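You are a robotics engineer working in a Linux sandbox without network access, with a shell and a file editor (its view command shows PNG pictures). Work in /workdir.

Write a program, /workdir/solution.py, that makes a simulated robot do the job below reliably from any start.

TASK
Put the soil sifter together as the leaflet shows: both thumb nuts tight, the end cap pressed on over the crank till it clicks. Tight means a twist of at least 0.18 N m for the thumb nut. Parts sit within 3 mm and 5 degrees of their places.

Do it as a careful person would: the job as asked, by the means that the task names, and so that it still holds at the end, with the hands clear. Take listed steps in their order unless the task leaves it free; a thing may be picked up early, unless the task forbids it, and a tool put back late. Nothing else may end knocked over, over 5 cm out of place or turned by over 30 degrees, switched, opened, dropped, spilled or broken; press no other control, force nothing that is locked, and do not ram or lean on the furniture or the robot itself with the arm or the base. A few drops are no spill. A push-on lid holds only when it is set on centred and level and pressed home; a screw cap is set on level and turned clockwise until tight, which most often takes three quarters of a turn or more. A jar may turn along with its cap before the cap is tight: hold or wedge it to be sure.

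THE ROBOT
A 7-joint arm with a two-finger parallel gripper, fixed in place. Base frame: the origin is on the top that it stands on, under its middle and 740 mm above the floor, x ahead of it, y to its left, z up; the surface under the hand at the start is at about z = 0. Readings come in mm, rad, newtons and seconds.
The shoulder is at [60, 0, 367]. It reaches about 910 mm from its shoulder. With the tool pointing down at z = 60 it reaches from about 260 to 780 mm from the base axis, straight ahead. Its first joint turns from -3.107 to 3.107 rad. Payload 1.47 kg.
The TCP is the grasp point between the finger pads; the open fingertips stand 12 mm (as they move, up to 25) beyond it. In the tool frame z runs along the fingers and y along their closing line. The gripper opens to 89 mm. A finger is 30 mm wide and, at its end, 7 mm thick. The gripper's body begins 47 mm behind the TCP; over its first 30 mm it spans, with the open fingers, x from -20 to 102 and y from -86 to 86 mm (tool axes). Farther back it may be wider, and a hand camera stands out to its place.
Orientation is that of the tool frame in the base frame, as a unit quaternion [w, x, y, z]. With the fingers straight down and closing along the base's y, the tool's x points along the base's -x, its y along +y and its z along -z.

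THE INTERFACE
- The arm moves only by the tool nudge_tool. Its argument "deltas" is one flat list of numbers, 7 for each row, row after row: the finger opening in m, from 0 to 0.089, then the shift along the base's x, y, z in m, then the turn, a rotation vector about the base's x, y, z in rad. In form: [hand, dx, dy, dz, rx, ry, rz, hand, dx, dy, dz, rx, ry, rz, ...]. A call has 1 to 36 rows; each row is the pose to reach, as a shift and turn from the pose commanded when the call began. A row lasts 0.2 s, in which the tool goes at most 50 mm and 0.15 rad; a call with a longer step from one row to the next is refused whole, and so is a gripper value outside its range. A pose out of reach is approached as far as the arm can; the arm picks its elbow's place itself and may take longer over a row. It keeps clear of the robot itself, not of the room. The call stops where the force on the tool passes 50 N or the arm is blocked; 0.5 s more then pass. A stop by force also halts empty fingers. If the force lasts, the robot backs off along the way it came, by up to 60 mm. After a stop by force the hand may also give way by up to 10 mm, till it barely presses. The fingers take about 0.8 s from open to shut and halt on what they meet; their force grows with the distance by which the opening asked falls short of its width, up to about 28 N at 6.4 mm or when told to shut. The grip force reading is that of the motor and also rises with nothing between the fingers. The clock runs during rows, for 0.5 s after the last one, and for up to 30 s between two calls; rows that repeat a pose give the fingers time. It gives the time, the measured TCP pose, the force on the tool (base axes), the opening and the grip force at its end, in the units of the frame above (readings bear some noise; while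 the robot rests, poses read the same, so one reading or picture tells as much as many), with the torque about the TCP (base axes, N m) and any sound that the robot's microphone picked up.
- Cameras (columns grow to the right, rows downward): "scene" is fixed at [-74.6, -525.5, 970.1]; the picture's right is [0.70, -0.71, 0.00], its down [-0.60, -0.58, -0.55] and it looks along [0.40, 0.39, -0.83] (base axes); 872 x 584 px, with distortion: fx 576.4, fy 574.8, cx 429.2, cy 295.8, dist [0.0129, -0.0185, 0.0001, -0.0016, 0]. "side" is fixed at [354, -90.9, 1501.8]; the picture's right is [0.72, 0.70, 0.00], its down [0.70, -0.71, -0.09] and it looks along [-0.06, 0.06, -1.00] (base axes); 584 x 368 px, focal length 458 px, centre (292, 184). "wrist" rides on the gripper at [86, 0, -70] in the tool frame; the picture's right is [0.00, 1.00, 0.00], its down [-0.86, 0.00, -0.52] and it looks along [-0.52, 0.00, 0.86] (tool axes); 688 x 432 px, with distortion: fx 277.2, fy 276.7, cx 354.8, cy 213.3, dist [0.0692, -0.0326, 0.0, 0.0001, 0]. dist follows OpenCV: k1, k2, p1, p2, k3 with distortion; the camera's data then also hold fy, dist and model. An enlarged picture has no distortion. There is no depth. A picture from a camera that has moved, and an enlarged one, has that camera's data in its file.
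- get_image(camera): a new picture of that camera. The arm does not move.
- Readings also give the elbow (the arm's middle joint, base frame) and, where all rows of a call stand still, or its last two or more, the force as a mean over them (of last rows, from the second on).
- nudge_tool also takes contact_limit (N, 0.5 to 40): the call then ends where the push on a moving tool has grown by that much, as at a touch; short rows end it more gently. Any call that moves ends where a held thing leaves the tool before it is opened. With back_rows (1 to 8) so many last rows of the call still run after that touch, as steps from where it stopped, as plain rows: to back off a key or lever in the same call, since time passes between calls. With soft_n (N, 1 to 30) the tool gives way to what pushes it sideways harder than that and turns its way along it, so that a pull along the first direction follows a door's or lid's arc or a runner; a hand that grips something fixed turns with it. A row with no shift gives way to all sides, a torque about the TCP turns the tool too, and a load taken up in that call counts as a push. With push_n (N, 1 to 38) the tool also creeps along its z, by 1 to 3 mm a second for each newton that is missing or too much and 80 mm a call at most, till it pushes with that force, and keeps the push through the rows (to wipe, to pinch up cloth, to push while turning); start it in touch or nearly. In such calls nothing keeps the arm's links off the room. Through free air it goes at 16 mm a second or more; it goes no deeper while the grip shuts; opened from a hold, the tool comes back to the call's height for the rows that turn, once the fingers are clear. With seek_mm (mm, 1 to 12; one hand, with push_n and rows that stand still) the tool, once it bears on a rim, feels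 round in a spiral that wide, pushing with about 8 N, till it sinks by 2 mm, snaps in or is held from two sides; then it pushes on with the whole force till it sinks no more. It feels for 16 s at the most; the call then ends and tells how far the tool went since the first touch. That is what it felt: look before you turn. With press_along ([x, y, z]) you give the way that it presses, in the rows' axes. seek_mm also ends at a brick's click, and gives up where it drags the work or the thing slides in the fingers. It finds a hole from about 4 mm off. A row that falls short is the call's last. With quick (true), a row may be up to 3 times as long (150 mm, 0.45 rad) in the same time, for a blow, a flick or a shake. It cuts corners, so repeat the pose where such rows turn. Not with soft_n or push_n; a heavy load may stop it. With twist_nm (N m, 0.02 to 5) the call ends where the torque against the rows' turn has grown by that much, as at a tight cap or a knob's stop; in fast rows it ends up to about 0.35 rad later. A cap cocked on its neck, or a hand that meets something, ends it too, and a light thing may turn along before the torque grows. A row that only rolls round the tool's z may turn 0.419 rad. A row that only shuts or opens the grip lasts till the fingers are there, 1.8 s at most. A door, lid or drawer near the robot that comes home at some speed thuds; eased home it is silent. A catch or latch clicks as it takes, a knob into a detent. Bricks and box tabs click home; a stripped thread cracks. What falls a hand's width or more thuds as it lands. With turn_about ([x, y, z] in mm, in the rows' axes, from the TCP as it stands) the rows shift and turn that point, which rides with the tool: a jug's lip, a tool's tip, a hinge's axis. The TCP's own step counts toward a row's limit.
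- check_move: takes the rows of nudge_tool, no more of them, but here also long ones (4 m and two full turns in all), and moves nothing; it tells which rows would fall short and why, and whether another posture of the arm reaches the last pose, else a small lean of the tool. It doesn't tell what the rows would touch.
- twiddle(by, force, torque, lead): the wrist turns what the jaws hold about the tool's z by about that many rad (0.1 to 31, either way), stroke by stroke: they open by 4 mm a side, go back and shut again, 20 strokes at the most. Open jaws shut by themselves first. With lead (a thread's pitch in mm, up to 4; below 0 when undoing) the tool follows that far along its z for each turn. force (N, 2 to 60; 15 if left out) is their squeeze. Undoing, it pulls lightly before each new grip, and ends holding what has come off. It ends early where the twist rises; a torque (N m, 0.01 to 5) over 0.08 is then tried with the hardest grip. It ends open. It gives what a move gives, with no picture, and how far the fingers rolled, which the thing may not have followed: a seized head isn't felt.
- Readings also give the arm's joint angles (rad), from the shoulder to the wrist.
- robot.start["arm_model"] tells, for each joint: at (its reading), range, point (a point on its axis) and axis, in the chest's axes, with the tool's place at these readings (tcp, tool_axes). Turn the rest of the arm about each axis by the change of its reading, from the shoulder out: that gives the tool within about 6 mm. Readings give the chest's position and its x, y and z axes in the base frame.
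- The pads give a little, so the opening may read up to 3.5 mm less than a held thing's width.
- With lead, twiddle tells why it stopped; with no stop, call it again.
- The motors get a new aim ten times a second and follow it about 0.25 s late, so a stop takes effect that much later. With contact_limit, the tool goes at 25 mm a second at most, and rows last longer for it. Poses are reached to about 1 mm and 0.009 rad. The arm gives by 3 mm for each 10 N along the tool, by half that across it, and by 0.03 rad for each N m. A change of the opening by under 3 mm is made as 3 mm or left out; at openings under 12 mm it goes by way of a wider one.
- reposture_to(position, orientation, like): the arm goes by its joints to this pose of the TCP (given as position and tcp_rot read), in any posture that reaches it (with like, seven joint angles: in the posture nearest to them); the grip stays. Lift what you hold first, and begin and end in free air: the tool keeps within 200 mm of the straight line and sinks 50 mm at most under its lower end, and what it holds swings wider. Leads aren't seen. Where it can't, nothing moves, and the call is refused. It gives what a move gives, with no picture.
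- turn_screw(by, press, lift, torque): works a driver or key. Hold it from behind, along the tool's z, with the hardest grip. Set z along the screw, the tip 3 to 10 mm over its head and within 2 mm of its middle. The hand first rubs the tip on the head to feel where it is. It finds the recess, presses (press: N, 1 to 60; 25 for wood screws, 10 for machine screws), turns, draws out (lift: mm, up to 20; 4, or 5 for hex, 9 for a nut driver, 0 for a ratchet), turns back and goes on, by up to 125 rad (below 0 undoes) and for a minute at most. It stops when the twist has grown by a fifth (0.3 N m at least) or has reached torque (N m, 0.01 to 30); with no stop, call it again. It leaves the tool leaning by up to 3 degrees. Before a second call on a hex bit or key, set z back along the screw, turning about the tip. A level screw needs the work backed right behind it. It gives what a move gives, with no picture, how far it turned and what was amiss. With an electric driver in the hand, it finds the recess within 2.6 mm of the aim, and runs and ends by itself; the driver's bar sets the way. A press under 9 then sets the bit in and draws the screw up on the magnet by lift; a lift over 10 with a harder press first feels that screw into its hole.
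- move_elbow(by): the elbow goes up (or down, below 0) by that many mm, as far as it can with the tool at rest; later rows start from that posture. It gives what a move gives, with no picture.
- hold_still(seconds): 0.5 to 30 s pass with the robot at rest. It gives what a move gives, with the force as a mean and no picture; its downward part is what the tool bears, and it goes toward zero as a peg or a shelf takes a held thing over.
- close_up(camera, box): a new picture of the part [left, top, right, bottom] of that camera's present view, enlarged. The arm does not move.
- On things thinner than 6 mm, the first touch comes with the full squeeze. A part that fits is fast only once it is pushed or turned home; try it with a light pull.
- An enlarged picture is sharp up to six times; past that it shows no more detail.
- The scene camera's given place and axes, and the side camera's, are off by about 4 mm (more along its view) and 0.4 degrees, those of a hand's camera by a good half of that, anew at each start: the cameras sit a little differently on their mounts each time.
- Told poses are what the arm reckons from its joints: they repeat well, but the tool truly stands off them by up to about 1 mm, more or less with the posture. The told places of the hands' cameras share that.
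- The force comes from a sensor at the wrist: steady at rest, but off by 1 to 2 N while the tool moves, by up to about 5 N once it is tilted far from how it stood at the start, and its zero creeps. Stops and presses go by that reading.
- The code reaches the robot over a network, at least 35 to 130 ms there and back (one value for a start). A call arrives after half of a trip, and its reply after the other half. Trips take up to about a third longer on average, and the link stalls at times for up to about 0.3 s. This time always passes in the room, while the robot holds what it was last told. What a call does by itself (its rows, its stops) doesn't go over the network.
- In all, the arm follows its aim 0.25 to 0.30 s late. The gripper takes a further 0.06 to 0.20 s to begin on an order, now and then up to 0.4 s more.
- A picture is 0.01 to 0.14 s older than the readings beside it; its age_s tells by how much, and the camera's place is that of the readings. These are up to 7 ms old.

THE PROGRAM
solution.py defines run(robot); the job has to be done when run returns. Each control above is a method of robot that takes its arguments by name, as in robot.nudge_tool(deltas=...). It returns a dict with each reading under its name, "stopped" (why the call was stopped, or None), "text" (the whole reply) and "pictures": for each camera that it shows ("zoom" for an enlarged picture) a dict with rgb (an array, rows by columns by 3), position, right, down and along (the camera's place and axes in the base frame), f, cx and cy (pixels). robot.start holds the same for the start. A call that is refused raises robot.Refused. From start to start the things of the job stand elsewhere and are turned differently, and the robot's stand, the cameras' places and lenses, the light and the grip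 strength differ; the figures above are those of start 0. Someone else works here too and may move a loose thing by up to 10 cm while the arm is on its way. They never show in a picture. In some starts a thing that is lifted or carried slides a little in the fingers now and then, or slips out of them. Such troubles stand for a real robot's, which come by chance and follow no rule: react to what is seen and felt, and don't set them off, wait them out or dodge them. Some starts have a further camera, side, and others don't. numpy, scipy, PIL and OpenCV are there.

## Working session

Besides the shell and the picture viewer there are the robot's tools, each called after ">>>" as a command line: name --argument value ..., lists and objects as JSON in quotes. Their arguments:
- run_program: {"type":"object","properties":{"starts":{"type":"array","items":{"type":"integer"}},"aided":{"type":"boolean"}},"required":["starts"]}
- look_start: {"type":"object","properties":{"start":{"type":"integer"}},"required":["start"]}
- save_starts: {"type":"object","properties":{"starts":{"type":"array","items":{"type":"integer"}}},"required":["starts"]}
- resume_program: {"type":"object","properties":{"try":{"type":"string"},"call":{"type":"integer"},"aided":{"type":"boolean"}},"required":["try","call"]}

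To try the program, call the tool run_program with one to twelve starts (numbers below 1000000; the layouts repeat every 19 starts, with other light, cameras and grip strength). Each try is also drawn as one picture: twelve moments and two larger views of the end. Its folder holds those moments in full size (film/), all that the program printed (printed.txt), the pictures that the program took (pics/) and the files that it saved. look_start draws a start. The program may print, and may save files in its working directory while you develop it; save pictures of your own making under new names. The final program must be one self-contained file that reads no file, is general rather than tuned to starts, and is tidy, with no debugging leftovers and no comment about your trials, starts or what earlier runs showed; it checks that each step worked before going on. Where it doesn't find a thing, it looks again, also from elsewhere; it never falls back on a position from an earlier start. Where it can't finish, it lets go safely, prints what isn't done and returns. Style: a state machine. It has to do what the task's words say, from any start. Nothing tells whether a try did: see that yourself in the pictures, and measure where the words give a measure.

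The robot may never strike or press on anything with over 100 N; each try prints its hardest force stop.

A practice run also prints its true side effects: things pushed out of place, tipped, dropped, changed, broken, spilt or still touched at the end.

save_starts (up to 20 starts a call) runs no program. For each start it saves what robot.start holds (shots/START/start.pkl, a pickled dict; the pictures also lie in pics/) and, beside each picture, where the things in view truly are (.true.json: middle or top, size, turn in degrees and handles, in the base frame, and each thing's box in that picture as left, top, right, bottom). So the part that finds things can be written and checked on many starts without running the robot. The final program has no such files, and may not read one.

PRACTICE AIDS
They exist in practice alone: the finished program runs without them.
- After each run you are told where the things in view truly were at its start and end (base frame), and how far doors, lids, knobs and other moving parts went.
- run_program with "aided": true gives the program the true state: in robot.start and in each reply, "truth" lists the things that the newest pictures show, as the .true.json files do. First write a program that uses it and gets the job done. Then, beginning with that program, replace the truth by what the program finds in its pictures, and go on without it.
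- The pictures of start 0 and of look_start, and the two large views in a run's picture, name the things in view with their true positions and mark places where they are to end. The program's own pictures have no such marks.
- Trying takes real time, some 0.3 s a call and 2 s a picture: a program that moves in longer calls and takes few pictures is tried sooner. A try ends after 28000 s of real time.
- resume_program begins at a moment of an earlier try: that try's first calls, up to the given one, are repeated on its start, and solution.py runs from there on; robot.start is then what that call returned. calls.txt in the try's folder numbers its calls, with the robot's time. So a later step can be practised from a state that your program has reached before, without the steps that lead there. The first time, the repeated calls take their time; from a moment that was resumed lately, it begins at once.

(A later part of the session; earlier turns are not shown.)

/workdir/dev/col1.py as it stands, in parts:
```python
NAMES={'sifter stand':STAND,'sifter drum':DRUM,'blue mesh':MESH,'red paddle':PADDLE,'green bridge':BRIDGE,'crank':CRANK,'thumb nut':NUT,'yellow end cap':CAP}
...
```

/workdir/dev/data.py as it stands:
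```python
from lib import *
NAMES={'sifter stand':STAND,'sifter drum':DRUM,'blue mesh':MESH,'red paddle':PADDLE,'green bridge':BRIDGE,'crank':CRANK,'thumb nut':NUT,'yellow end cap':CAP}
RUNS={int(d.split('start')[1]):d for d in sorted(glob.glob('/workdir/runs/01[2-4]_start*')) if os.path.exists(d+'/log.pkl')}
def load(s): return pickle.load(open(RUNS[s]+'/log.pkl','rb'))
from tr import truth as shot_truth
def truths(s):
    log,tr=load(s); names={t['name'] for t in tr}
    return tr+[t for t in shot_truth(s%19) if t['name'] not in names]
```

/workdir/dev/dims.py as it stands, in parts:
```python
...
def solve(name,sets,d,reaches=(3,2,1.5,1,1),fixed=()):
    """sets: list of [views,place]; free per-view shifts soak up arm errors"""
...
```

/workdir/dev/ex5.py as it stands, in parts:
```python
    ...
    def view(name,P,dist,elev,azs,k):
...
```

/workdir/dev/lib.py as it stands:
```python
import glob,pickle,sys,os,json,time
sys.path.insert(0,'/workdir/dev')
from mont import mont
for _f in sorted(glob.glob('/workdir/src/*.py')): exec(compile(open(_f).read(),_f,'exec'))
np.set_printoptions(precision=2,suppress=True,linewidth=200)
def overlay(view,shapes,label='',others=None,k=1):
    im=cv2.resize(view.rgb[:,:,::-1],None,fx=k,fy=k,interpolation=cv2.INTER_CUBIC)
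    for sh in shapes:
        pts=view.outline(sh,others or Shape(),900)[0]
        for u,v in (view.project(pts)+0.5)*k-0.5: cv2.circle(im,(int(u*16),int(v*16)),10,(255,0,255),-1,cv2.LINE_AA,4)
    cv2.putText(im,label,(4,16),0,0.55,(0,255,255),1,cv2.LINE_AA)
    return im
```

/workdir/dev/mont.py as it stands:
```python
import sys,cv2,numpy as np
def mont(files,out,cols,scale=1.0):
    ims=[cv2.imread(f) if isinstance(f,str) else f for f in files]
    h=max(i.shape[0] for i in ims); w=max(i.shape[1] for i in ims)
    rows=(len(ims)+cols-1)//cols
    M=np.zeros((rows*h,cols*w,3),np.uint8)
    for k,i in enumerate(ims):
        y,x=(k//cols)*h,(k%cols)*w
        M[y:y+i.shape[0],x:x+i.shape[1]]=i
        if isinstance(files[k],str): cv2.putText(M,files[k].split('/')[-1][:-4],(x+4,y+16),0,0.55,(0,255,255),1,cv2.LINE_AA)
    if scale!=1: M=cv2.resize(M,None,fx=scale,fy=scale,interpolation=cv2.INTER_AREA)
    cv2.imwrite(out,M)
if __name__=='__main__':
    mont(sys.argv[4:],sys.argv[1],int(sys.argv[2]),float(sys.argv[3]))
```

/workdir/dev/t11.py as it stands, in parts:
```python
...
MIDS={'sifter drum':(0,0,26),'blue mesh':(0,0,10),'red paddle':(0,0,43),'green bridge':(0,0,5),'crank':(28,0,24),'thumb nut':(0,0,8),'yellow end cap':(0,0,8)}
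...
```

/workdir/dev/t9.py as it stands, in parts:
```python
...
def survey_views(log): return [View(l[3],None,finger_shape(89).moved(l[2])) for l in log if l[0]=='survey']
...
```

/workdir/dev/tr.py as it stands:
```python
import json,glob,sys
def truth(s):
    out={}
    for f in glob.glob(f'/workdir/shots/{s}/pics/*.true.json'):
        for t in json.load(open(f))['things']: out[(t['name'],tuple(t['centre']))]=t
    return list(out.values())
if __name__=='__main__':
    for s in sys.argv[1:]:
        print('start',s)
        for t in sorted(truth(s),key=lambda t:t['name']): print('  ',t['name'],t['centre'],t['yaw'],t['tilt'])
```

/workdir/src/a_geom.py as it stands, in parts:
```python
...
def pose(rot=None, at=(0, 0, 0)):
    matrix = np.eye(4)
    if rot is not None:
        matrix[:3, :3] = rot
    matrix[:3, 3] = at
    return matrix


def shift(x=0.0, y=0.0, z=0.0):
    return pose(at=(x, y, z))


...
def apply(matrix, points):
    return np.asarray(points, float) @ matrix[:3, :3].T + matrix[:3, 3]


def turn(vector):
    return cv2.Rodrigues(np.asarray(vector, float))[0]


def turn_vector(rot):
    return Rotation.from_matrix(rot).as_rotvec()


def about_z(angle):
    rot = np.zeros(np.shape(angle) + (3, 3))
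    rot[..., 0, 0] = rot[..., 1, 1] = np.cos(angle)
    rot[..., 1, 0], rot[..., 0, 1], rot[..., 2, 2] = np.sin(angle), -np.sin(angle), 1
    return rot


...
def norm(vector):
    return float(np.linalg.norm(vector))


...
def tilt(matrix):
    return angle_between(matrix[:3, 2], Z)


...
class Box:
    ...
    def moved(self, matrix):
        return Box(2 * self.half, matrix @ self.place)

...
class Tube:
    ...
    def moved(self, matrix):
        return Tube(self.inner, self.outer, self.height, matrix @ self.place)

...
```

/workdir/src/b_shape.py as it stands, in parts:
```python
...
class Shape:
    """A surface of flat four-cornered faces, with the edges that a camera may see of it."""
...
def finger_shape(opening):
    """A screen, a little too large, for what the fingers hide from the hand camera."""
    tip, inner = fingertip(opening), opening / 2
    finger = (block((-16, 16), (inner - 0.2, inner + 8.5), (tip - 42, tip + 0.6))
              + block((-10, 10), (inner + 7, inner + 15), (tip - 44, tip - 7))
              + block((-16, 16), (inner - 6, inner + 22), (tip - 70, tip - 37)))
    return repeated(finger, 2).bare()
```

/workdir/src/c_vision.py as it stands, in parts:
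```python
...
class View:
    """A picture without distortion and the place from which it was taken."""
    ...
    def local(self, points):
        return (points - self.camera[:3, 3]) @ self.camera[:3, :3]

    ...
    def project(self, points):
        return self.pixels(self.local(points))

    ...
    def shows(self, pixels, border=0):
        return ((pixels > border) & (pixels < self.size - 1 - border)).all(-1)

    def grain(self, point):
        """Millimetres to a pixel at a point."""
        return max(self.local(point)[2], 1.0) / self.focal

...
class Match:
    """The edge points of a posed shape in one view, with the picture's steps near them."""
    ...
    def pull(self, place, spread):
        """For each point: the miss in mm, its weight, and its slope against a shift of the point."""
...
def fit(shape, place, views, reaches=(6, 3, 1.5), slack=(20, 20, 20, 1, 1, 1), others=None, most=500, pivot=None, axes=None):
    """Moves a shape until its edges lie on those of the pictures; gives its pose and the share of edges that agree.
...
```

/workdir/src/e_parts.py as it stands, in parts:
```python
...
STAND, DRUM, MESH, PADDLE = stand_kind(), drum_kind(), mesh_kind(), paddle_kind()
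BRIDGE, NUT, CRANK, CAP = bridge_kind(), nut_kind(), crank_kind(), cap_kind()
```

```bash
cd /workdir/dev && cat > t12.py <<'E'
from t11 import *
def bundle(items,mount,free_f=True,verbose=False):
    # items: [kind,place,views,truth_point or None,mid]
    n=len(items); N=9+6*n; tot=np.zeros(9); tot[:3]=mount[:3,3]; tot[3:6]=turn_vector(mount[:3,:3])
    sig=np.array([3,3,3,.006,.006,.006,0.02 if free_f else 1e-6,0.02 if free_f else 1e-6,1e-6])
    for it in items:
        for v in it[2]:
            if not hasattr(v,'f0'): v.f0=v.focal; v.asp=1
    for reach in (6,4,3,2,1.2,1.2):
        ms=[[Match(v,it[0].shape,it[1],Shape(),reach,400) for v in it[2]] for it in items]
        for spread in reach*np.array([0.6,0.45,0.35,0.25,0.18,0.13]):
            H=np.zeros((N,N)); b=np.zeros(N); H[:9,:9]=np.diag(1/sig**2); b[:9]=-tot/sig**2
            for i,it in enumerate(items):
                P=it[1]; c=apply(P,it[4]); sl=slice(9+6*i,15+6*i); H[sl,sl]+=np.diag([1e-3]*3+[1,1,1])
                if it[3] is not None:
                    for k in range(3): H[9+6*i+k,9+6*i+k]+=4; b[9+6*i+k]+=4*(it[3][k]-c[k])
                for m in ms[i]:
                    if len(m.points)<6: continue
                    miss,w,slope=m.pull(P,spread); pts=apply(P,m.points); loc=m.view.local(pts); outer=slope@m.view.camera[:3,:3].T
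                    rows=np.zeros((len(w),N)); rows[:,:3]=-slope; rows[:,3:6]=-np.cross(loc,slope); rows[:,6]=(slope[:,:2]*loc[:,:2]).sum(1); rows[:,7]=slope[:,1]*loc[:,1]
                    rows[:,sl]=np.c_[outer,np.cross(pts-c,outer)]
                    w=w*min(1,100/len(w))/(0.5+spread)**2; H+=rows.T@(rows*w[:,None]); b+=rows.T@(w*miss)
            st=np.linalg.solve(H,b); tot+=st[:9]; mount=mount@pose(turn(st[3:6]),st[:3])
            for i,it in enumerate(items):
                d=st[9+6*i:15+6*i]; c=apply(it[1],it[4]); it[1]=shift(*(c+d[:3]))@pose(turn(d[3:]))@shift(*-c)@it[1]
                for v in it[2]: v.camera=v.told@mount; v.fxy=v.f0*np.array([1+tot[6],1+tot[6]+tot[7]]); v.focal=v.fxy[0]
    return mount,tot,np.sqrt(np.diag(np.linalg.inv(H)))[:9]
def pixels(self,local): return getattr(self,'fxy',self.focal)*local[...,:2]/np.maximum(local[...,2:],1.0)+self.centre
View.pixels=pixels
def items_of(s):
    log,tr=load(s); cast,mount,stand,res,L,out=pickle.load(open(f'/tmp/p{s}.pkl','rb'))
    mk=lambda l:View(l[3],mount,finger_shape(89).moved(l[2]))
    t=[l[1] for l in log if l[0]=='sifter stand'][0]
    items=[[STAND,stand,[mk(l) for l in log if l[0]=='sifter stand'],np.array(t['centre']),(0,0,68)]]
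    for (name,n),(P,sc,t) in out.items():
        e=t['centre']-apply(P,MIDS[name])
        if norm(e[:2])<3.5 and abs(math.degrees(tilt(P))-t['tilt'])<10 and name!='green bridge':
            items.append([NAMES[name],shift(*e)@P,[mk(l) for l in log if l[0]==name and l[1]==t],np.array(t['centre']),MIDS[name]])
    return items,mount
if __name__=='__main__':
  for s in [int(a) for a in sys.argv[1:]]:
    for ff in (False,True):
        items,mount=items_of(s)
        m,tot,sd=bundle(items,mount,ff)
        print(s,'free f' if ff else 'fixed ','mount',tot[:3],np.degrees(tot[3:6]),'f%',100*tot[6:8],'(was',mount[:3,3],')')
        print('     scores',' '.join('%.2f'%fit(it[0].shape,it[1],it[2],(1.2,))[1] for it in items),'dz',np.array([apply(fit(it[0].shape,it[1],it[2],(2,1.2))[0],it[4])[2]-it[3][2] for it in items]).round(1))
E
export OMP_NUM_THREADS=1; (python3 t12.py 29 31 32  > /tmp/o1.txt 2>&1 &  python3 t12.py 35 37 46 > /tmp/o2.txt 2>&1; wait); cat /tmp/o1.txt /tmp/o2.txt; cat ../runs/014_start31/pics/000_wrist.json; cat ../runs/014_start31/pics/002_zoom.json; cat ../runs/014_start31/pics/02?_zoom.json | head -40
```

```text
29 fixed  mount [-0.11  0.62 -0.55] [-0.08  0.23 -0.09] f% [-0. -0.] (was [ 0.37 -1.92  1.71] )
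     scores 0.76 0.67 0.88 0.69 0.68 0.84 0.85 0.85 dz [-0.8 -1.1  0.4  0.3  1.  -0.3 -0.6 -0.7]
29 free f mount [0.1  0.63 4.05] [-0.06  0.19 -0.1 ] f% [-1.58 -0.27] (was [ 0.37 -1.92  1.71] )
     scores 0.79 0.67 0.91 0.68 0.66 0.84 0.87 0.89 dz [-0.4 -1.2  0.4  0.4  0.9 -0.5 -0.4 -0.3]
31 fixed  mount [-0.45  3.72 -6.04] [ 0.13  0.1  -0.14] f% [-0. -0.] (was [-0.44  0.16 -1.1 ] )
     scores 0.72 0.72 0.88 0.72 0.69 0.81 0.88 dz [-1.  -0.5  0.7  0.5  0.3  0.3 -0.3]
31 free f mount [-0.71  4.32 -1.06] [ 0.28  0.17 -0.05] f% [-1.66 -0.48] (was [-0.44  0.16 -1.1 ] )
     scores 0.75 0.71 0.90 0.73 0.69 0.81 0.85 dz [-0.7 -0.5  0.5  0.2  0.1  0.2  0. ]
32 fixed  mount [0.04 0.9  2.45] [ 0.08 -0.36 -0.26] f% [-0. -0.] (was [-0.52  2.52 -5.02] )
     scores 0.71 0.89 0.71 0.68 0.86 0.91 dz [-0.   0.7  0.1  0.1 -0.3 -0.5]
32 free f mount [0.07 1.37 6.85] [ 0.22 -0.36 -0.24] f% [-1.46 -0.64] (was [-0.52  2.52 -5.02] )
     scores 0.75 0.88 0.70 0.66 0.83 0.92 dz [ 0.2  0.6 -0.1  0.  -0.2 -0.4]
35 fixed  mount [ 1.39  1.91 -2.24] [ 0.2  -0.19  0.12] f% [-0. -0.] (was [ 1.31 -1.16 -0.52] )
     scores 0.73 0.70 0.81 0.64 0.57 0.45 0.84 0.87 dz [-1.2 -0.9 -0.4  0.9  0.3 -1.5 -0.8 -1. ]
35 free f mount [1.59 1.73 0.74] [ 0.16 -0.23  0.13] f% [-1.02 -0.19] (was [ 1.31 -1.16 -0.52] )
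     scores 0.73 0.71 0.82 0.64 0.56 0.44 0.80 0.88 dz [-0.8 -0.9 -0.3  0.9  0.3 -2.4 -0.8 -0.9]
37 fixed  mount [-0.32  0.91 -3.91] [ 0.2   0.1  -0.24] f% [-0. -0.] (was [-3.01  0.2  -2.53] )
     scores 0.75 0.76 0.78 0.73 0.70 0.83 0.87 0.93 dz [-1.5 -0.2  0.6  0.  -0.3 -0.5  0.8  0.4]
37 free f mount [-0.61  0.84  1.35] [ 0.18  0.16 -0.27] f% [-1.74 -0.37] (was [-3.01  0.2  -2.53] )
     scores 0.79 0.74 0.91 0.74 0.69 0.85 0.82 0.92 dz [-0.6 -0.3  0.8 -0.1 -0.4 -0.6  1.1  0.5]
46 fixed  mount [-0.63 -0.45 -4.86] [-0.27 -0.01  0.05] f% [-0.  0.] (was [ 0.35 -3.39 -1.93] )
     scores 0.72 0.72 0.90 0.71 0.70 0.74 0.81 0.96 dz [-0.9 -0.9  0.3 -1.6  0.5 -0.1 -0.6 -0.8]
46 free f mount [-0.39 -0.13  0.79] [-0.18 -0.07  0.13] f% [-2.1  -0.09] (was [ 0.35 -3.39 -1.93] )
     scores 0.76 0.71 0.92 0.72 0.70 0.70 0.80 0.96 dz [-0.4 -0.8  0.2 -1.6  0.3 -0.2 -0.6 -0.8]
{"position": [369.8, -78.8, 348.6], "right": [-0.0016, 1.0, -0.0007], "down": [0.8561, 0.0017, 0.5167], "along": [0.5167, 0.0003, -0.8561], "f": 277.2, "cx": 354.8, "cy": 213.3, "fy": 276.7, "dist": [0.0692, -0.0326, 0.0, 0.0001, 0], "model": "radial", "age_s": 0.047}{"position": [84.9, -359.1, 510.1], "right": [-0.0689, 0.9976, 0.0031], "down": [0.9781, 0.067, 0.1971], "along": [0.1964, 0.0166, -0.9803], "f": 273.3, "cx": 358.5, "cy": 213.3, "age_s": 0.055}{"position": [355.8, 135.4, 325.6], "right": [0.9964, -0.0851, 0.0025], "down": [-0.0739, -0.8505, 0.5207], "along": [-0.0422, -0.5189, -0.8538], "f": 416.6, "cx": 344.5, "cy": 155.2, "age_s": 0.027}{"position": [212.6, -259.2, 325.6], "right": [-0.821, 0.5709, -0.0011], "down": [0.4871, 0.7016, 0.5202], "along": [0.2977, 0.4264, -0.8541], "f": 416.3, "cx": 344.3, "cy": 155.4, "age_s": 0.047}{"position": [382.7, 72.0, 238.8], "right": [-0.5794, -0.8151, -0.0008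], "down": [-0.6983, 0.4958, 0.5163], "along": [-0.4205, 0.2998, -0.8564], "f": 554.5, "cx": 343.5, "cy": 132.5, "age_s": 0.029}{"position": [342.9, 311.5, 239.1], "right": [0.8167, -0.577, -0.0005], "down": [-0.494, -0.6999, 0.5157], "along": [-0.2979, -0.421, -0.8568], "f": 555.1, "cx": 344.4, "cy": 130.6, "age_s": 0.031}
```

```bash
cd /workdir/dev && cat > t13.py <<'E'
from t12 import *
for s in [int(a) for a in sys.argv[1:]]:
    log,tr=load(s)
    for ff in (False,True):
        items,mount=items_of(s)
        sv=survey_views(log)
        for v in sv: v.camera=v.told@mount
        for it in items:
            if it[0] in (STAND,MESH,DRUM): it[2]+=[v for v in sv if v.shows(v.project(it[1][:3,3]),40)]
        m,tot,sd=bundle(items,mount,ff)
        print(s,'free f' if ff else 'fixed ','mount',tot[:3],np.degrees(tot[3:6]),'f%',100*tot[6:8],'sd',sd[[2,6]]*(1,100))
        print('     scores',' '.join('%.2f'%fit(it[0].shape,it[1],it[2],(1.2,))[1] for it in items),'dz',np.array([apply(fit(it[0].shape,it[1],it[2],(2,1.2))[0],it[4])[2]-it[3][2] for it in items]).round(1))
E
export OMP_NUM_THREADS=1; (python3 t13.py 29 31 32  > /tmp/o1.txt 2>&1 &  python3 t13.py 35 37 46 > /tmp/o2.txt 2>&1; wait); cat /tmp/o1.txt /tmp/o2.txt; for s in 29 31 32 35 37 46; do cat ../runs/014_start$s/pics/000_wrist.json | cut -d, -f13-; echo; done
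```

```text
29 fixed  mount [-0.43  0.78 -0.66] [-0.02  0.28 -0.17] f% [-0. -0.] sd [0.16 0.  ]
     scores 0.76 0.69 0.73 0.68 0.70 0.84 0.87 0.76 dz [-1.1 -0.  -0.8  0.4  0.9 -0.5 -0.7 -1. ]
29 free f mount [-0.4   0.83  0.32] [-0.02  0.28 -0.18] f% [-0.1  -0.21] sd [0.34 0.1 ]
     scores 0.76 0.71 0.73 0.68 0.68 0.85 0.87 0.78 dz [-1.1 -0.2 -0.7  0.3  0.9 -0.5 -0.6 -0.8]
31 fixed  mount [-0.68  3.25 -6.38] [ 0.04  0.14 -0.15] f% [-0.  0.] sd [0.19 0.  ]
     scores 0.73 0.72 0.76 0.72 0.68 0.80 0.85 dz [-0.6 -0.1 -0.   0.4  0.1  0.2 -0.7]
31 free f mount [-0.7   3.25 -5.48] [ 0.04  0.14 -0.15] f% [-0.18  0.  ] sd [0.36 0.09]
     scores 0.73 0.72 0.78 0.71 0.69 0.80 0.85 dz [-0.7 -0.2 -0.   0.4  0.2  0.1 -0.6]
32 fixed  mount [0.72 0.21 2.77] [-0.12 -0.51 -0.18] f% [ 0. -0.] sd [0.24 0.  ]
     scores 0.72 0.76 0.70 0.62 0.86 0.85 dz [ 0.8  1.3  0.4 -0.1 -0.1 -0.4]
32 free f mount [0.41 0.16 1.5 ] [-0.12 -0.44 -0.19] f% [ 0.44 -0.1 ] sd [0.41 0.1 ]
     scores 0.72 0.77 0.70 0.67 0.87 0.88 dz [ 0.7  1.1  0.4  0.  -0.4 -0.6]
35 fixed  mount [ 1.15  2.44 -2.07] [ 0.35 -0.18 -0.07] f% [-0. -0.] sd [0.15 0.  ]
     scores 0.71 0.69 0.66 0.64 0.61 0.44 0.83 0.88 dz [-2.1 -0.5 -1.5  0.9 -0.  -0.7 -0.9 -1.3]
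35 free f mount [ 1.38  2.63 -0.17] [ 0.38 -0.21 -0.05] f% [-0.49 -0.07] sd [0.34 0.1 ]
     scores 0.70 0.70 0.73 0.63 0.59 0.41 0.80 0.87 dz [-2.  -0.3 -0.9  0.8  0.1 -0.6 -1.  -1.3]
37 fixed  mount [-0.95  0.38 -3.24] [ 0.16  0.17 -0.23] f% [-0. -0.] sd [0.13 0.  ]
     scores 0.76 0.71 0.74 0.73 0.64 0.90 0.80 0.78 dz [-1.4 -0.3 -1.6 -0.5 -0.7 -1.   0.1 -0.2]
37 free f mount [-1.06  0.42 -3.04] [ 0.16  0.2  -0.25] f% [ 0.07 -0.18] sd [0.32 0.09]
     scores 0.76 0.71 0.76 0.73 0.64 0.90 0.80 0.79 dz [-1.5 -0.3 -1.4 -0.5 -0.7 -1.   0.2 -0.1]
46 fixed  mount [-1.22 -0.29 -4.64] [-0.19  0.1   0.15] f% [-0.  0.] sd [0.16 0.  ]
     scores 0.75 0.77 0.79 0.71 0.69 0.72 0.85 0.92 dz [-1.4 -0.8 -0.3 -1.5  0.  -0.6 -0.8 -1.2]
46 free f mount [-1.06 -0.31 -4.29] [-0.19  0.07  0.14] f% [-0.17  0.13] sd [0.31 0.09]
     scores 0.75 0.76 0.80 0.70 0.71 0.74 0.86 0.95 dz [-1.4 -0.8 -0.3 -1.6  0.1 -0.5 -0.8 -1.1]
 "f": 277.2, "cx": 354.8, "cy": 213.3, "fy": 276.7, "dist": [0.0692, -0.0326, 0.0, 0.0001, 0], "model": "radial", "age_s": 0.029}

 "f": 277.2, "cx": 354.8, "cy": 213.3, "fy": 276.7, "dist": [0.0692, -0.0326, 0.0, 0.0001, 0], "model": "radial", "age_s": 0.047}

 "f": 277.2, "cx": 354.8, "cy": 213.3, "fy": 276.7, "dist": [0.0692, -0.0326, 0.0, 0.0001, 0], "model": "radial", "age_s": 0.045}

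 "f": 277.2, "cx": 354.8, "cy": 213.3, "fy": 276.7, "dist": [0.0692, -0.0326, 0.0, 0.0001, 0], "model": "radial", "age_s": 0.084}

 "f": 277.2, "cx": 354.8, "cy": 213.3, "fy": 276.7, "dist": [0.0692, -0.0326, 0.0, 0.0001, 0], "model": "radial", "age_s": 0.087}

 "f": 277.2, "cx": 354.8, "cy": 213.3, "fy": 276.7, "dist": [0.0692, -0.0326, 0.0, 0.0001, 0], "model": "radial", "age_s": 0.031}
```

```bash
cd /workdir/dev && cat dims.py; python3 - <<'E'
import cv2
from mont import mont
mont([cv2.imread(f'/tmp/p{s}.png') for s in (38,)],'/tmp/a.png',1,1)
E
```

```text
from lib import *
from types import SimpleNamespace as NS
def stand(d):
    post=block((d.px-d.pw,d.px+d.pw),(-d.pd,d.pd),(d.bt,d.pt))+lathe([(d.sr,d.pt),(d.sr,d.top-d.sc),(d.sr-d.sc,d.top),(0,d.top)],20,d.px)
    return block((-110,110),(-80,80),(0,d.bt))+lathe([(d.ro,d.bt),(d.ro,d.rt),(d.rc,d.rt),(d.ri,d.rt-d.ch),(d.ri,d.bt),(d.ri-5,d.bt)],64)+repeated(post,2)
def drum(d):
    spoke=block((-d.sw,d.sw),(d.hr-1,d.lr+1),(d.sb,d.st))
    return lathe([(d.lr,d.lt),(d.lr,0),(d.so,0),(d.so,d.fb),(79,d.fb),(79,d.ft),(d.wo,d.ft),(d.wo,52),(d.wi,52),(d.wi,d.lt),(d.lr,d.lt),(d.lr,d.lt-1)],64)+repeated(spoke,3)+lathe([(0,d.hb),(d.hr,d.hb),(d.hr,d.ht),(d.pr,d.ht),(d.pr,d.pt-d.pc),(d.pr-d.pc,d.pt),(0,d.pt)])
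def mesh(d):
    return lathe([(d.ri,0),(71,0),(71,d.t),(d.ri,d.t),(d.ri,0)],64)+lathe([(d.hr,d.hb),(d.hr,20),(d.b,20),(d.b,5)])
def paddle(d):
    P=[(d.x0,d.y0),(d.x1,d.y1),(d.x2,d.y2),(d.x3,d.y3)]
    bl=sum((slab(a,b,d.th,0,d.bh) for a,b in zip(P,P[1:])),Shape())
    return repeated(bl,2)+lathe([(d.b,d.hb+8),(d.b,d.hb+d.bc),(d.b2,d.hb),(d.hr,d.hb),(d.hr,d.ht),(d.sr,d.ht),(d.sr,d.st-d.sc),(d.sr-d.sc,d.st),(0,d.st)])+block((-d.q,d.q),(-d.q,d.q),(d.st,d.qt))+lathe([(d.pr,d.qt),(d.pr,86-d.pc),(d.pr-d.pc,86),(0,86)],20)
def bridge(d):
    c=circle(d.c,16); o=np.vstack([c[0:5]+(110-d.c,14-d.c),c[4:9]+(d.c-110,14-d.c),c[8:13]+(d.c-110,d.c-14),np.vstack([c[12:16],c[:1]])+(110-d.c,d.c-14)])
    s=prism(o,0,10)
    for x,r in((0,d.r0),(d.x,d.r1),(-d.x,d.r1)): s=s+mouth(circle(r)+(x,0),10,1)
    return s
def crank(d):
    return block((-d.h,d.h),(-d.h,d.h),(0,d.ht))+mouth(oblong((-d.q,d.q),(-d.q,d.q)),d.ht,1)+mouth(oblong((-d.q2,d.q2),(-d.q2,d.q2)),0,-1)+block((d.h,d.ae),(-d.aw,d.aw),(d.ab,d.at))+lathe([(0,d.kb),(d.kr-d.kc0,d.kb),(d.kr,d.kb+d.kc1),(d.kr,d.kt-d.kc),(d.kr2,d.kt),(0,d.kt)],32,d.kx)
def cap(d):
    return lathe([(d.b,8),(d.b,d.ch),(d.bc,0),(d.r,0),(d.r,d.t),(d.r2,16),(0,16)])
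def nut(d):
    a=np.radians(np.ravel([[30*i-d.a2,30*i-d.a1,30*i+d.a1,30*i+d.a2] for i in range(12)])); r=np.tile([d.rv,d.r,d.r,d.rv],12); o=np.c_[r*np.cos(a),r*np.sin(a)]; u=o/r[:,None]
    return loft([at_height(u*d.b0,3),at_height(u*d.b0,d.c),at_height(u*d.b1,0),at_height(u*d.cr,0),at_height(u*d.cr,d.ct),at_height(o,d.ct),at_height(o,16),at_height(u*d.b,16),at_height(u*d.b,13)])
M={'sifter stand':(stand,dict(px=94.2,pw=8.4,pd=11.3,bt=6,pt=116.5,sr=4,sc=1,ro=79,rt=66.5,rc=76,ri=75,ch=1,top=136)),
'sifter drum':(drum,dict(sw=3.5,hr=12,lr=66,sb=8,st=14,lt=14,so=72,fb=7,ft=10,wo=75,wi=72.5,hb=6,ht=14,pr=6,pt=46,pc=1.5)),
'blue mesh':(mesh,dict(ri=65,t=4,hr=12,hb=2,b=6.5)),
'red paddle':(paddle,dict(x0=15.6,y0=0,x1=33,y1=3,x2=50,y2=12.3,x3=62,y3=26,th=3,bh=17.7,b=6.5,b2=8,bc=1.5,hb=13,hr=12.5,ht=37,sr=6.5,st=59,sc=1,q=4.5,qt=77,pr=3.5,pc=1)),
'green bridge':(bridge,dict(c=7,r0=7.2,x=96,r1=4.6)),
'crank':(crank,dict(h=11,ht=18,q=5,q2=5,ae=65,aw=7,ab=9,at=17,kb=17,kr=10,kc0=2,kc1=2,kt=48,kc=3.5,kr2=7,kx=57)),
'yellow end cap':(cap,dict(b=3.7,ch=1.2,bc=5,r=10,t=13,r2=7)),
'thumb nut':(nut,dict(b0=4.2,b1=4.8,c=0.6,cr=8,ct=4,r=14.5,rv=13.3,a1=5,a2=11,b=4))}
MID={'sifter stand':(0,0,68),'sifter drum':(0,0,26),'blue mesh':(0,0,10),'red paddle':(0,0,43),'green bridge':(0,0,5),'crank':(28,0,24),'yellow end cap':(0,0,8),'thumb nut':(0,0,8)}
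def inits(name,t):
    c=np.array(t['centre'],float); yaw=math.radians(t['yaw']); tl=math.radians(t['tilt'])
    if tl<0.2: Rs=[about_z(yaw)@about_y(tl)]
    elif tl>3: Rs=[about_y(PI)]
    else: Rs=[about_z(yaw+a)@turn(X*s*tl) for a in (0,) for s in (1,-1)]
    return [pose(R,c-R@MID[name]) for R in Rs]
def load(s,run='006'):
    log,tr,H=pickle.load(open(f'/workdir/runs/{run}_start{s}/log.pkl','rb'))
    V={}
    for n,T,p in log: V.setdefault(n,[]).append(View(p,screen=finger_shape(89).moved(T)))
    return V,tr
def solve(name,sets,d,reaches=(3,2,1.5,1,1),fixed=()):
    """sets: list of [views,place]; free per-view shifts soak up arm errors"""
    f=M[name][0]; keys=[k for k in d if k not in fixed]; d=dict(d)
    for reach in reaches:
        sh=f(NS(**d)); dE=[(f(NS(**{**d,k:d[k]+0.01})).edges-sh.edges)/0.01 for k in keys]
        nv=sum(len(s[0]) for s in sets); n=len(keys)+6*len(sets)+3*nv
        A=np.diag([1/1.0**2]*len(keys)+[1/100,1/100,1/100,10,10,10]*len(sets)+[1/0.15**2]*3*nv); b=np.zeros(n); vi=0
        for si,(views,place) in enumerate(sets):
            for v in views:
                m=Match(v,sh,place,Shape(),reach,1500); vi+=1
                if len(m.points)<6: continue
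                miss,w,sl=m.pull(place,reach*0.4); sl=sl@v.camera[:3,:3].T; J=np.zeros((len(w),n)); so=sl@place[:3,:3]
                for j,D in enumerate(dE): J[:,j]=((D[m.edge,0]*(1-m.share[:,None])+D[m.edge,1]*m.share[:,None])*so).sum(1)
                o=len(keys)+6*si; J[:,o:o+6]=np.c_[sl,np.cross(apply(place,m.points)-place[:3,3],sl)]
                o=len(keys)+6*len(sets)+3*(vi-1); J[:,o:o+3]=sl
                A+=J.T@(J*w[:,None]); b+=J.T@(w*miss)
        x=np.linalg.solve(A,b); vi=0
        for j,k in enumerate(keys): d[k]+=x[j]
        for si,s in enumerate(sets):
            o=len(keys)+6*si; s[1]=pose(turn(x[o+3:o+6])@s[1][:3,:3],s[1][:3,3]+x[o:o+3])
            for v in s[0]:
                o=len(keys)+6*len(sets)+3*vi; vi+=1; v.camera=shift(*-x[o:o+3])@v.camera
    return d
```

View /tmp/a.png

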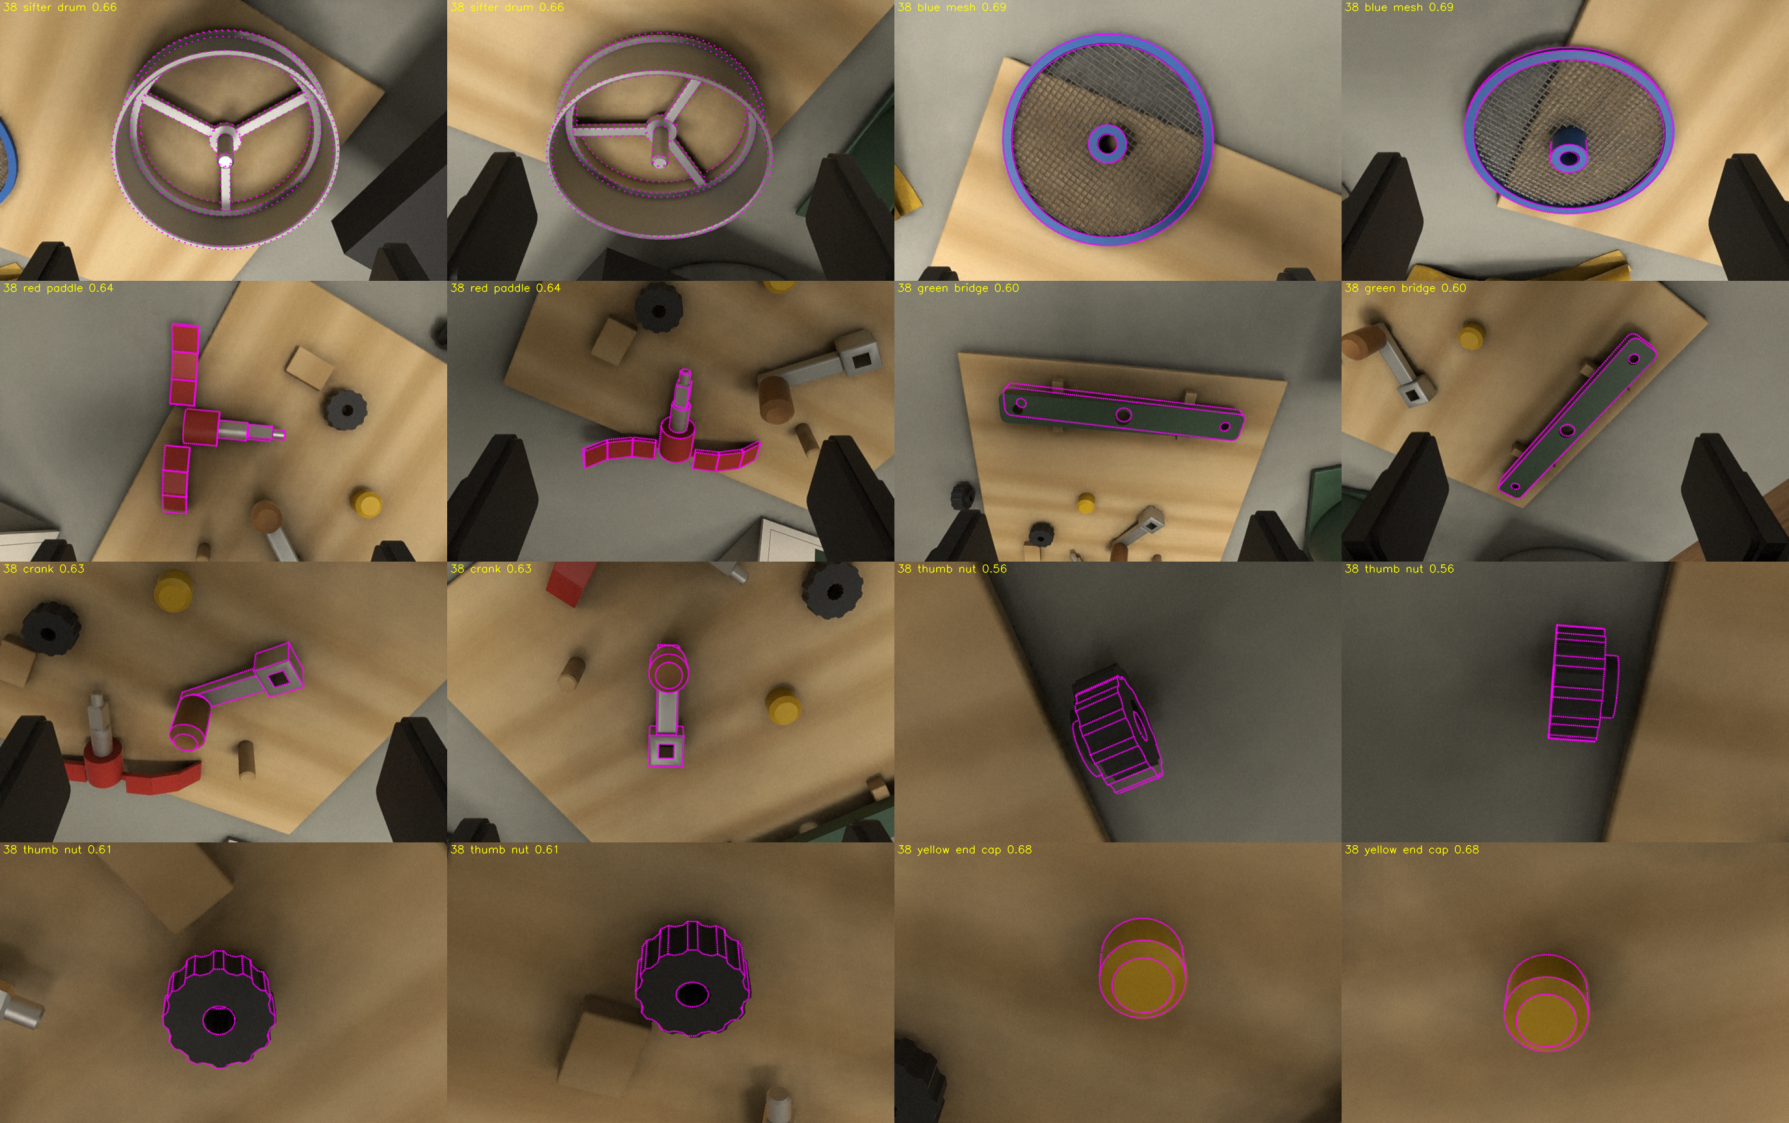

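```bash
cd /workdir/dev && python3 - <<'E'
from data import *
ims=[]
for s,name in ((33,'sifter drum'),(36,'sifter drum'),(33,'sifter stand')):
    log,tr=load(s)
    for l in [l for l in log if l[0]==name][:2]:
        v=View(l[3]); c=v.project(np.array(l[1]['centre'],float)); r=int(125/v.grain(np.array(l[1]['centre'],float))*(0.85 if 'drum' in name else 1.15))
        M=np.float32([[600/(2*r),0,300-c[0]*600/(2*r)],[0,600/(2*r),300-c[1]*600/(2*r)]])
        im=cv2.warpAffine(l[3]['rgb'][:,:,::-1],M,(600,600),flags=cv2.INTER_CUBIC); ims.append((255*(im/255.)**0.65).astype(np.uint8))
mont(ims,'/tmp/a.png',3,1)
E
```

```text
(no output)
```

View /tmp/a.png

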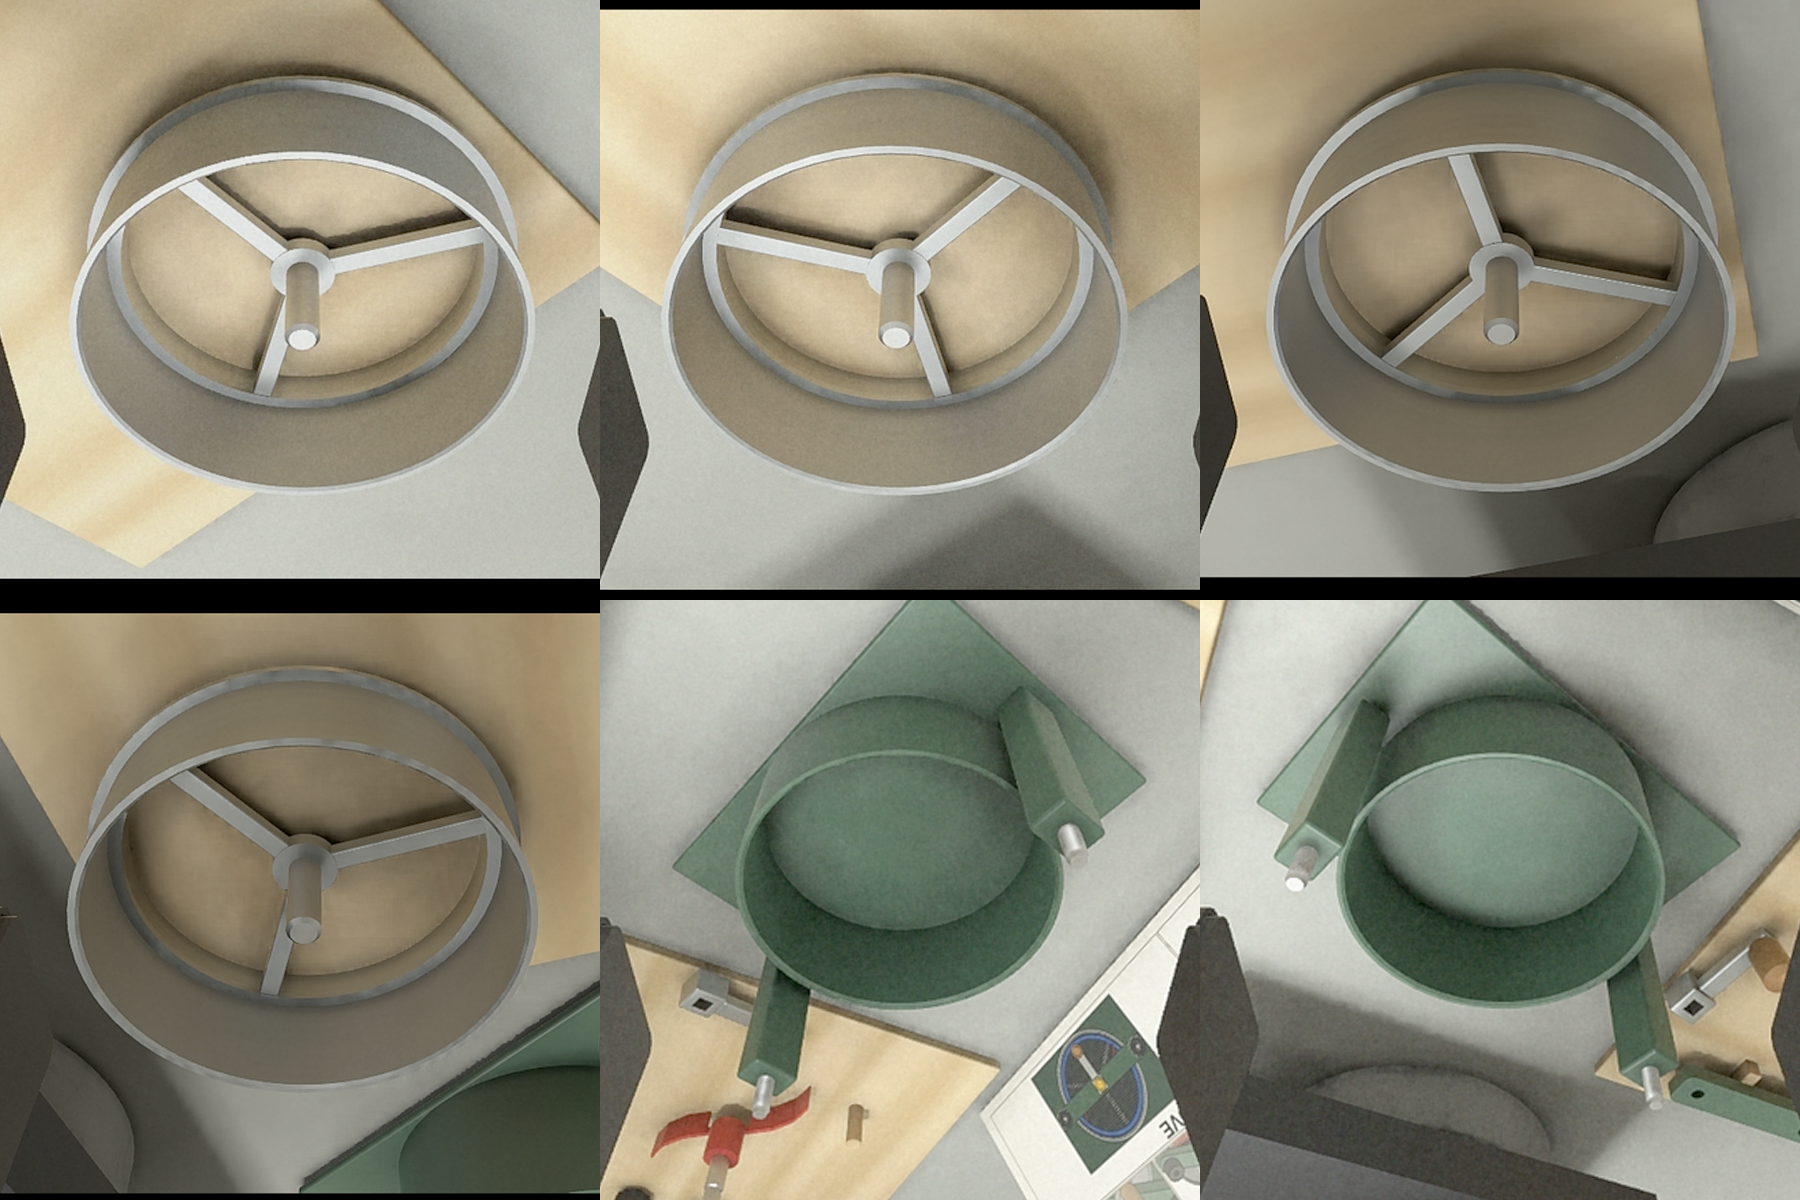

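```bash
cd /workdir/dev && cat > t14.py <<'E'
from t12 import *
import dims
from types import SimpleNamespace as NS
D={k:dict(v[1]) for k,v in dims.M.items()}
D['sifter stand'].update(px=94.3,pw=8.2,pd=11.6,bt=8,pt=118,ro=79,rt=68,rc=75.4,ri=75.3,ch=0.1)
D['sifter drum'].update(fb=10,ft=13,lt=13,lr=67,sw=3.75,sb=7.4,st=12.9,hb=7.3,ht=13,pt=45.5,pc=1.3,wo=75.2,wi=72.2)
D['blue mesh'].update(t=4.5,b=6.3)
D['red paddle'].update(x0=15.7,x1=33.3,y1=3.1,x2=50.8,y2=12.4,x3=63.2,y3=26.4,qt=76)
D['green bridge'].update(c=6,r0=6.95,x=94.3,r1=4.4)
D['crank'].update(ht=17,aw=6.3,ab=7.7,at=15.4,kb=15.3,kr=10.5,kc0=2.8,kc1=3.8,kc=4,kx=57.3,ae=66)
D['yellow end cap'].update(b=3.9,ch=0.9); D['thumb nut'].update(r=14.6,rv=13.6,a2=10,b=4.15)
KN={id(v):k for k,v in NAMES.items()}
S={}
for s in (29,30,31,32,33,34,35,36,37,38,41,46):
    log,tr=load(s); items,mount=items_of(s); sv=survey_views(log)
    t=[l[1] for l in log if l[0]=='green bridge']
    if t:
        t=t[0]; items.append([BRIDGE,pose(about_z(math.radians(t['yaw'])),np.array(t['centre'])-(0,0,5)),[View(l[3],mount,finger_shape(89).moved(l[2])) for l in log if l[0]=='green bridge'],np.array(t['centre']),(0,0,5)])
    for v in sv: v.camera=v.told@mount
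    for it in items:
        it.append(len(it[2]))
        if it[0] in (STAND,MESH,DRUM): it[2]+=[v for v in sv if v.shows(v.project(it[1][:3,3]),40)]
    S[s]=[items,mount]
for rnd in range(3):
    for name,k in NAMES.items(): k.shape=dims.M[name][0](NS(**D[name]))
    for s in S: S[s][1]=bundle(S[s][0],S[s][1],False)[0]
    for name,k in NAMES.items():
        sets=[]
        for s in S:
            for it in S[s][0]:
                if it[0] is k and fit(k.shape,it[1],it[2][:it[5]],(1.2,))[1]>0.6: sets.append([it[2][:it[5]],it[1].copy(),it[3][2]-0*it[4][2],it[4]])
        cams=[[v.camera.copy() for v in st[0]] for st in sets]
        D[name]=dims.solve(name,sets,D[name],(2,1.5,1,1),fixed=('rc','ch','so') if name=='sifter stand' else ('so',))
        if name=='sifter stand': D[name]['rc']=D[name]['ri']+0.05
        for st,cs in zip(sets,cams):
            for v,c in zip(st[0],cs): v.camera=c
        if rnd==2: print(name,len(sets),{a:round(float(b),2) for a,b in D[name].items()},flush=True)
for s in S: print(s,S[s][1][:3,3],np.degrees(turn_vector(S[s][1][:3,:3])))
pickle.dump((D,{s:S[s][1] for s in S}),open('/workdir/dev/dims2.pkl','wb'))
E
python3 - <<'E'
s=open('/workdir/dev/dims.py').read()
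s=s.replace('''for si,(views,place) in enumerate(sets):
''','''for si,(views,place,zt,mid) in enumerate(sets):
            o=len(keys)+6*si; c=apply(place,mid); row=np.zeros(n); row[o+2]=1; row[o+3:o+6]=np.cross(c-place[:3,3],Z); A+=10*np.outer(row,row); b+=10*row*(zt-c[2])
''').replace('[1/0.15**2]*3*nv','[1/0.3**2]*3*nv').replace('reach,1500','reach,700').replace("if k not in fixed]","if k not in fixed]")
open('/workdir/dev/dims.py','w').write(s)
E
time python3 t14.py
```

```text
sifter stand 12 {'px': 94.48, 'pw': 8.43, 'pd': 11.44, 'bt': 6.36, 'pt': 115.93, 'sr': 3.83, 'sc': 0.95, 'ro': 78.98, 'rt': 65.22, 'rc': 75.55, 'ri': 75.5, 'ch': 0.1, 'top': 134.88}
sifter drum 10 {'sw': 3.68, 'hr': 12.08, 'lr': 66.98, 'sb': 6.92, 'st': 12.2, 'lt': 12.5, 'so': 72.0, 'fb': 10.81, 'ft': 13.21, 'wo': 75.11, 'wi': 72.59, 'hb': 7.11, 'ht': 13.25, 'pr': 5.92, 'pt': 47.05, 'pc': 1.47}
blue mesh 12 {'ri': 64.85, 't': 4.37, 'hr': 12.13, 'hb': 2.0, 'b': 6.25}
red paddle 11 {'x0': 15.59, 'y0': -0.04, 'x1': 33.37, 'y1': 3.07, 'x2': 49.83, 'y2': 11.87, 'x3': 62.3, 'y3': 26.1, 'th': 2.76, 'bh': 17.85, 'b': 6.5, 'b2': 8.0, 'bc': 1.5, 'hb': 12.8, 'hr': 12.41, 'ht': 36.89, 'sr': 6.48, 'st': 58.87, 'sc': 1.18, 'q': 4.55, 'qt': 75.77, 'pr': 3.07, 'pc': 0.31}
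green bridge 12 {'c': 6.32, 'r0': 6.9, 'x': 94.05, 'r1': 4.35}
crank 12 {'h': 10.63, 'ht': 16.9, 'q': 4.75, 'q2': 4.84, 'ae': 65.79, 'aw': 6.62, 'ab': 8.13, 'at': 14.32, 'kb': 14.56, 'kr': 10.48, 'kc0': 3.68, 'kc1': 5.04, 'kt': 47.79, 'kc': 4.24, 'kr2': 7.06, 'kx': 57.19}
thumb nut 21 {'b0': 4.54, 'b1': 4.8, 'c': -0.41, 'cr': 7.95, 'ct': 3.99, 'r': 14.54, 'rv': 13.58, 'a1': 5.21, 'a2': 9.51, 'b': 4.07}
yellow end cap 11 {'b': 3.9, 'ch': 0.9, 'bc': 5.0, 'r': 10.0, 't': 12.83, 'r2': 7.06}
29 [-0.54  0.55  0.35] [-0.02  0.31 -0.14]
30 [-3.62 -0.44  1.31] [-0.22  0.41  0.01]
31 [-0.72  3.18 -5.78] [ 0.06  0.16 -0.13]
32 [0.79 0.05 3.11] [-0.13 -0.51 -0.17]
33 [ 0.79  0.18 -1.46] [-0.24 -0.11  0.07]
34 [ 0.51  1.07 -0.88] [-0.08 -0.05 -0.06]
35 [ 1.11  2.47 -1.63] [ 0.37 -0.15 -0.04]
36 [-2.49  0.63 -1.13] [-0.27  0.33 -0.27]
37 [-0.96  0.48 -2.76] [ 0.19  0.18 -0.22]
38 [-0.42 -1.27 -0.81] [-0.05  0.04 -0.19]
41 [-0.85 -1.44  1.95] [-0.21  0.03  0.09]
46 [-1.36 -0.28 -4.31] [-0.16  0.12  0.18]
real	0m50.972s
user	1m35.589s
sys	0m1.354s
```

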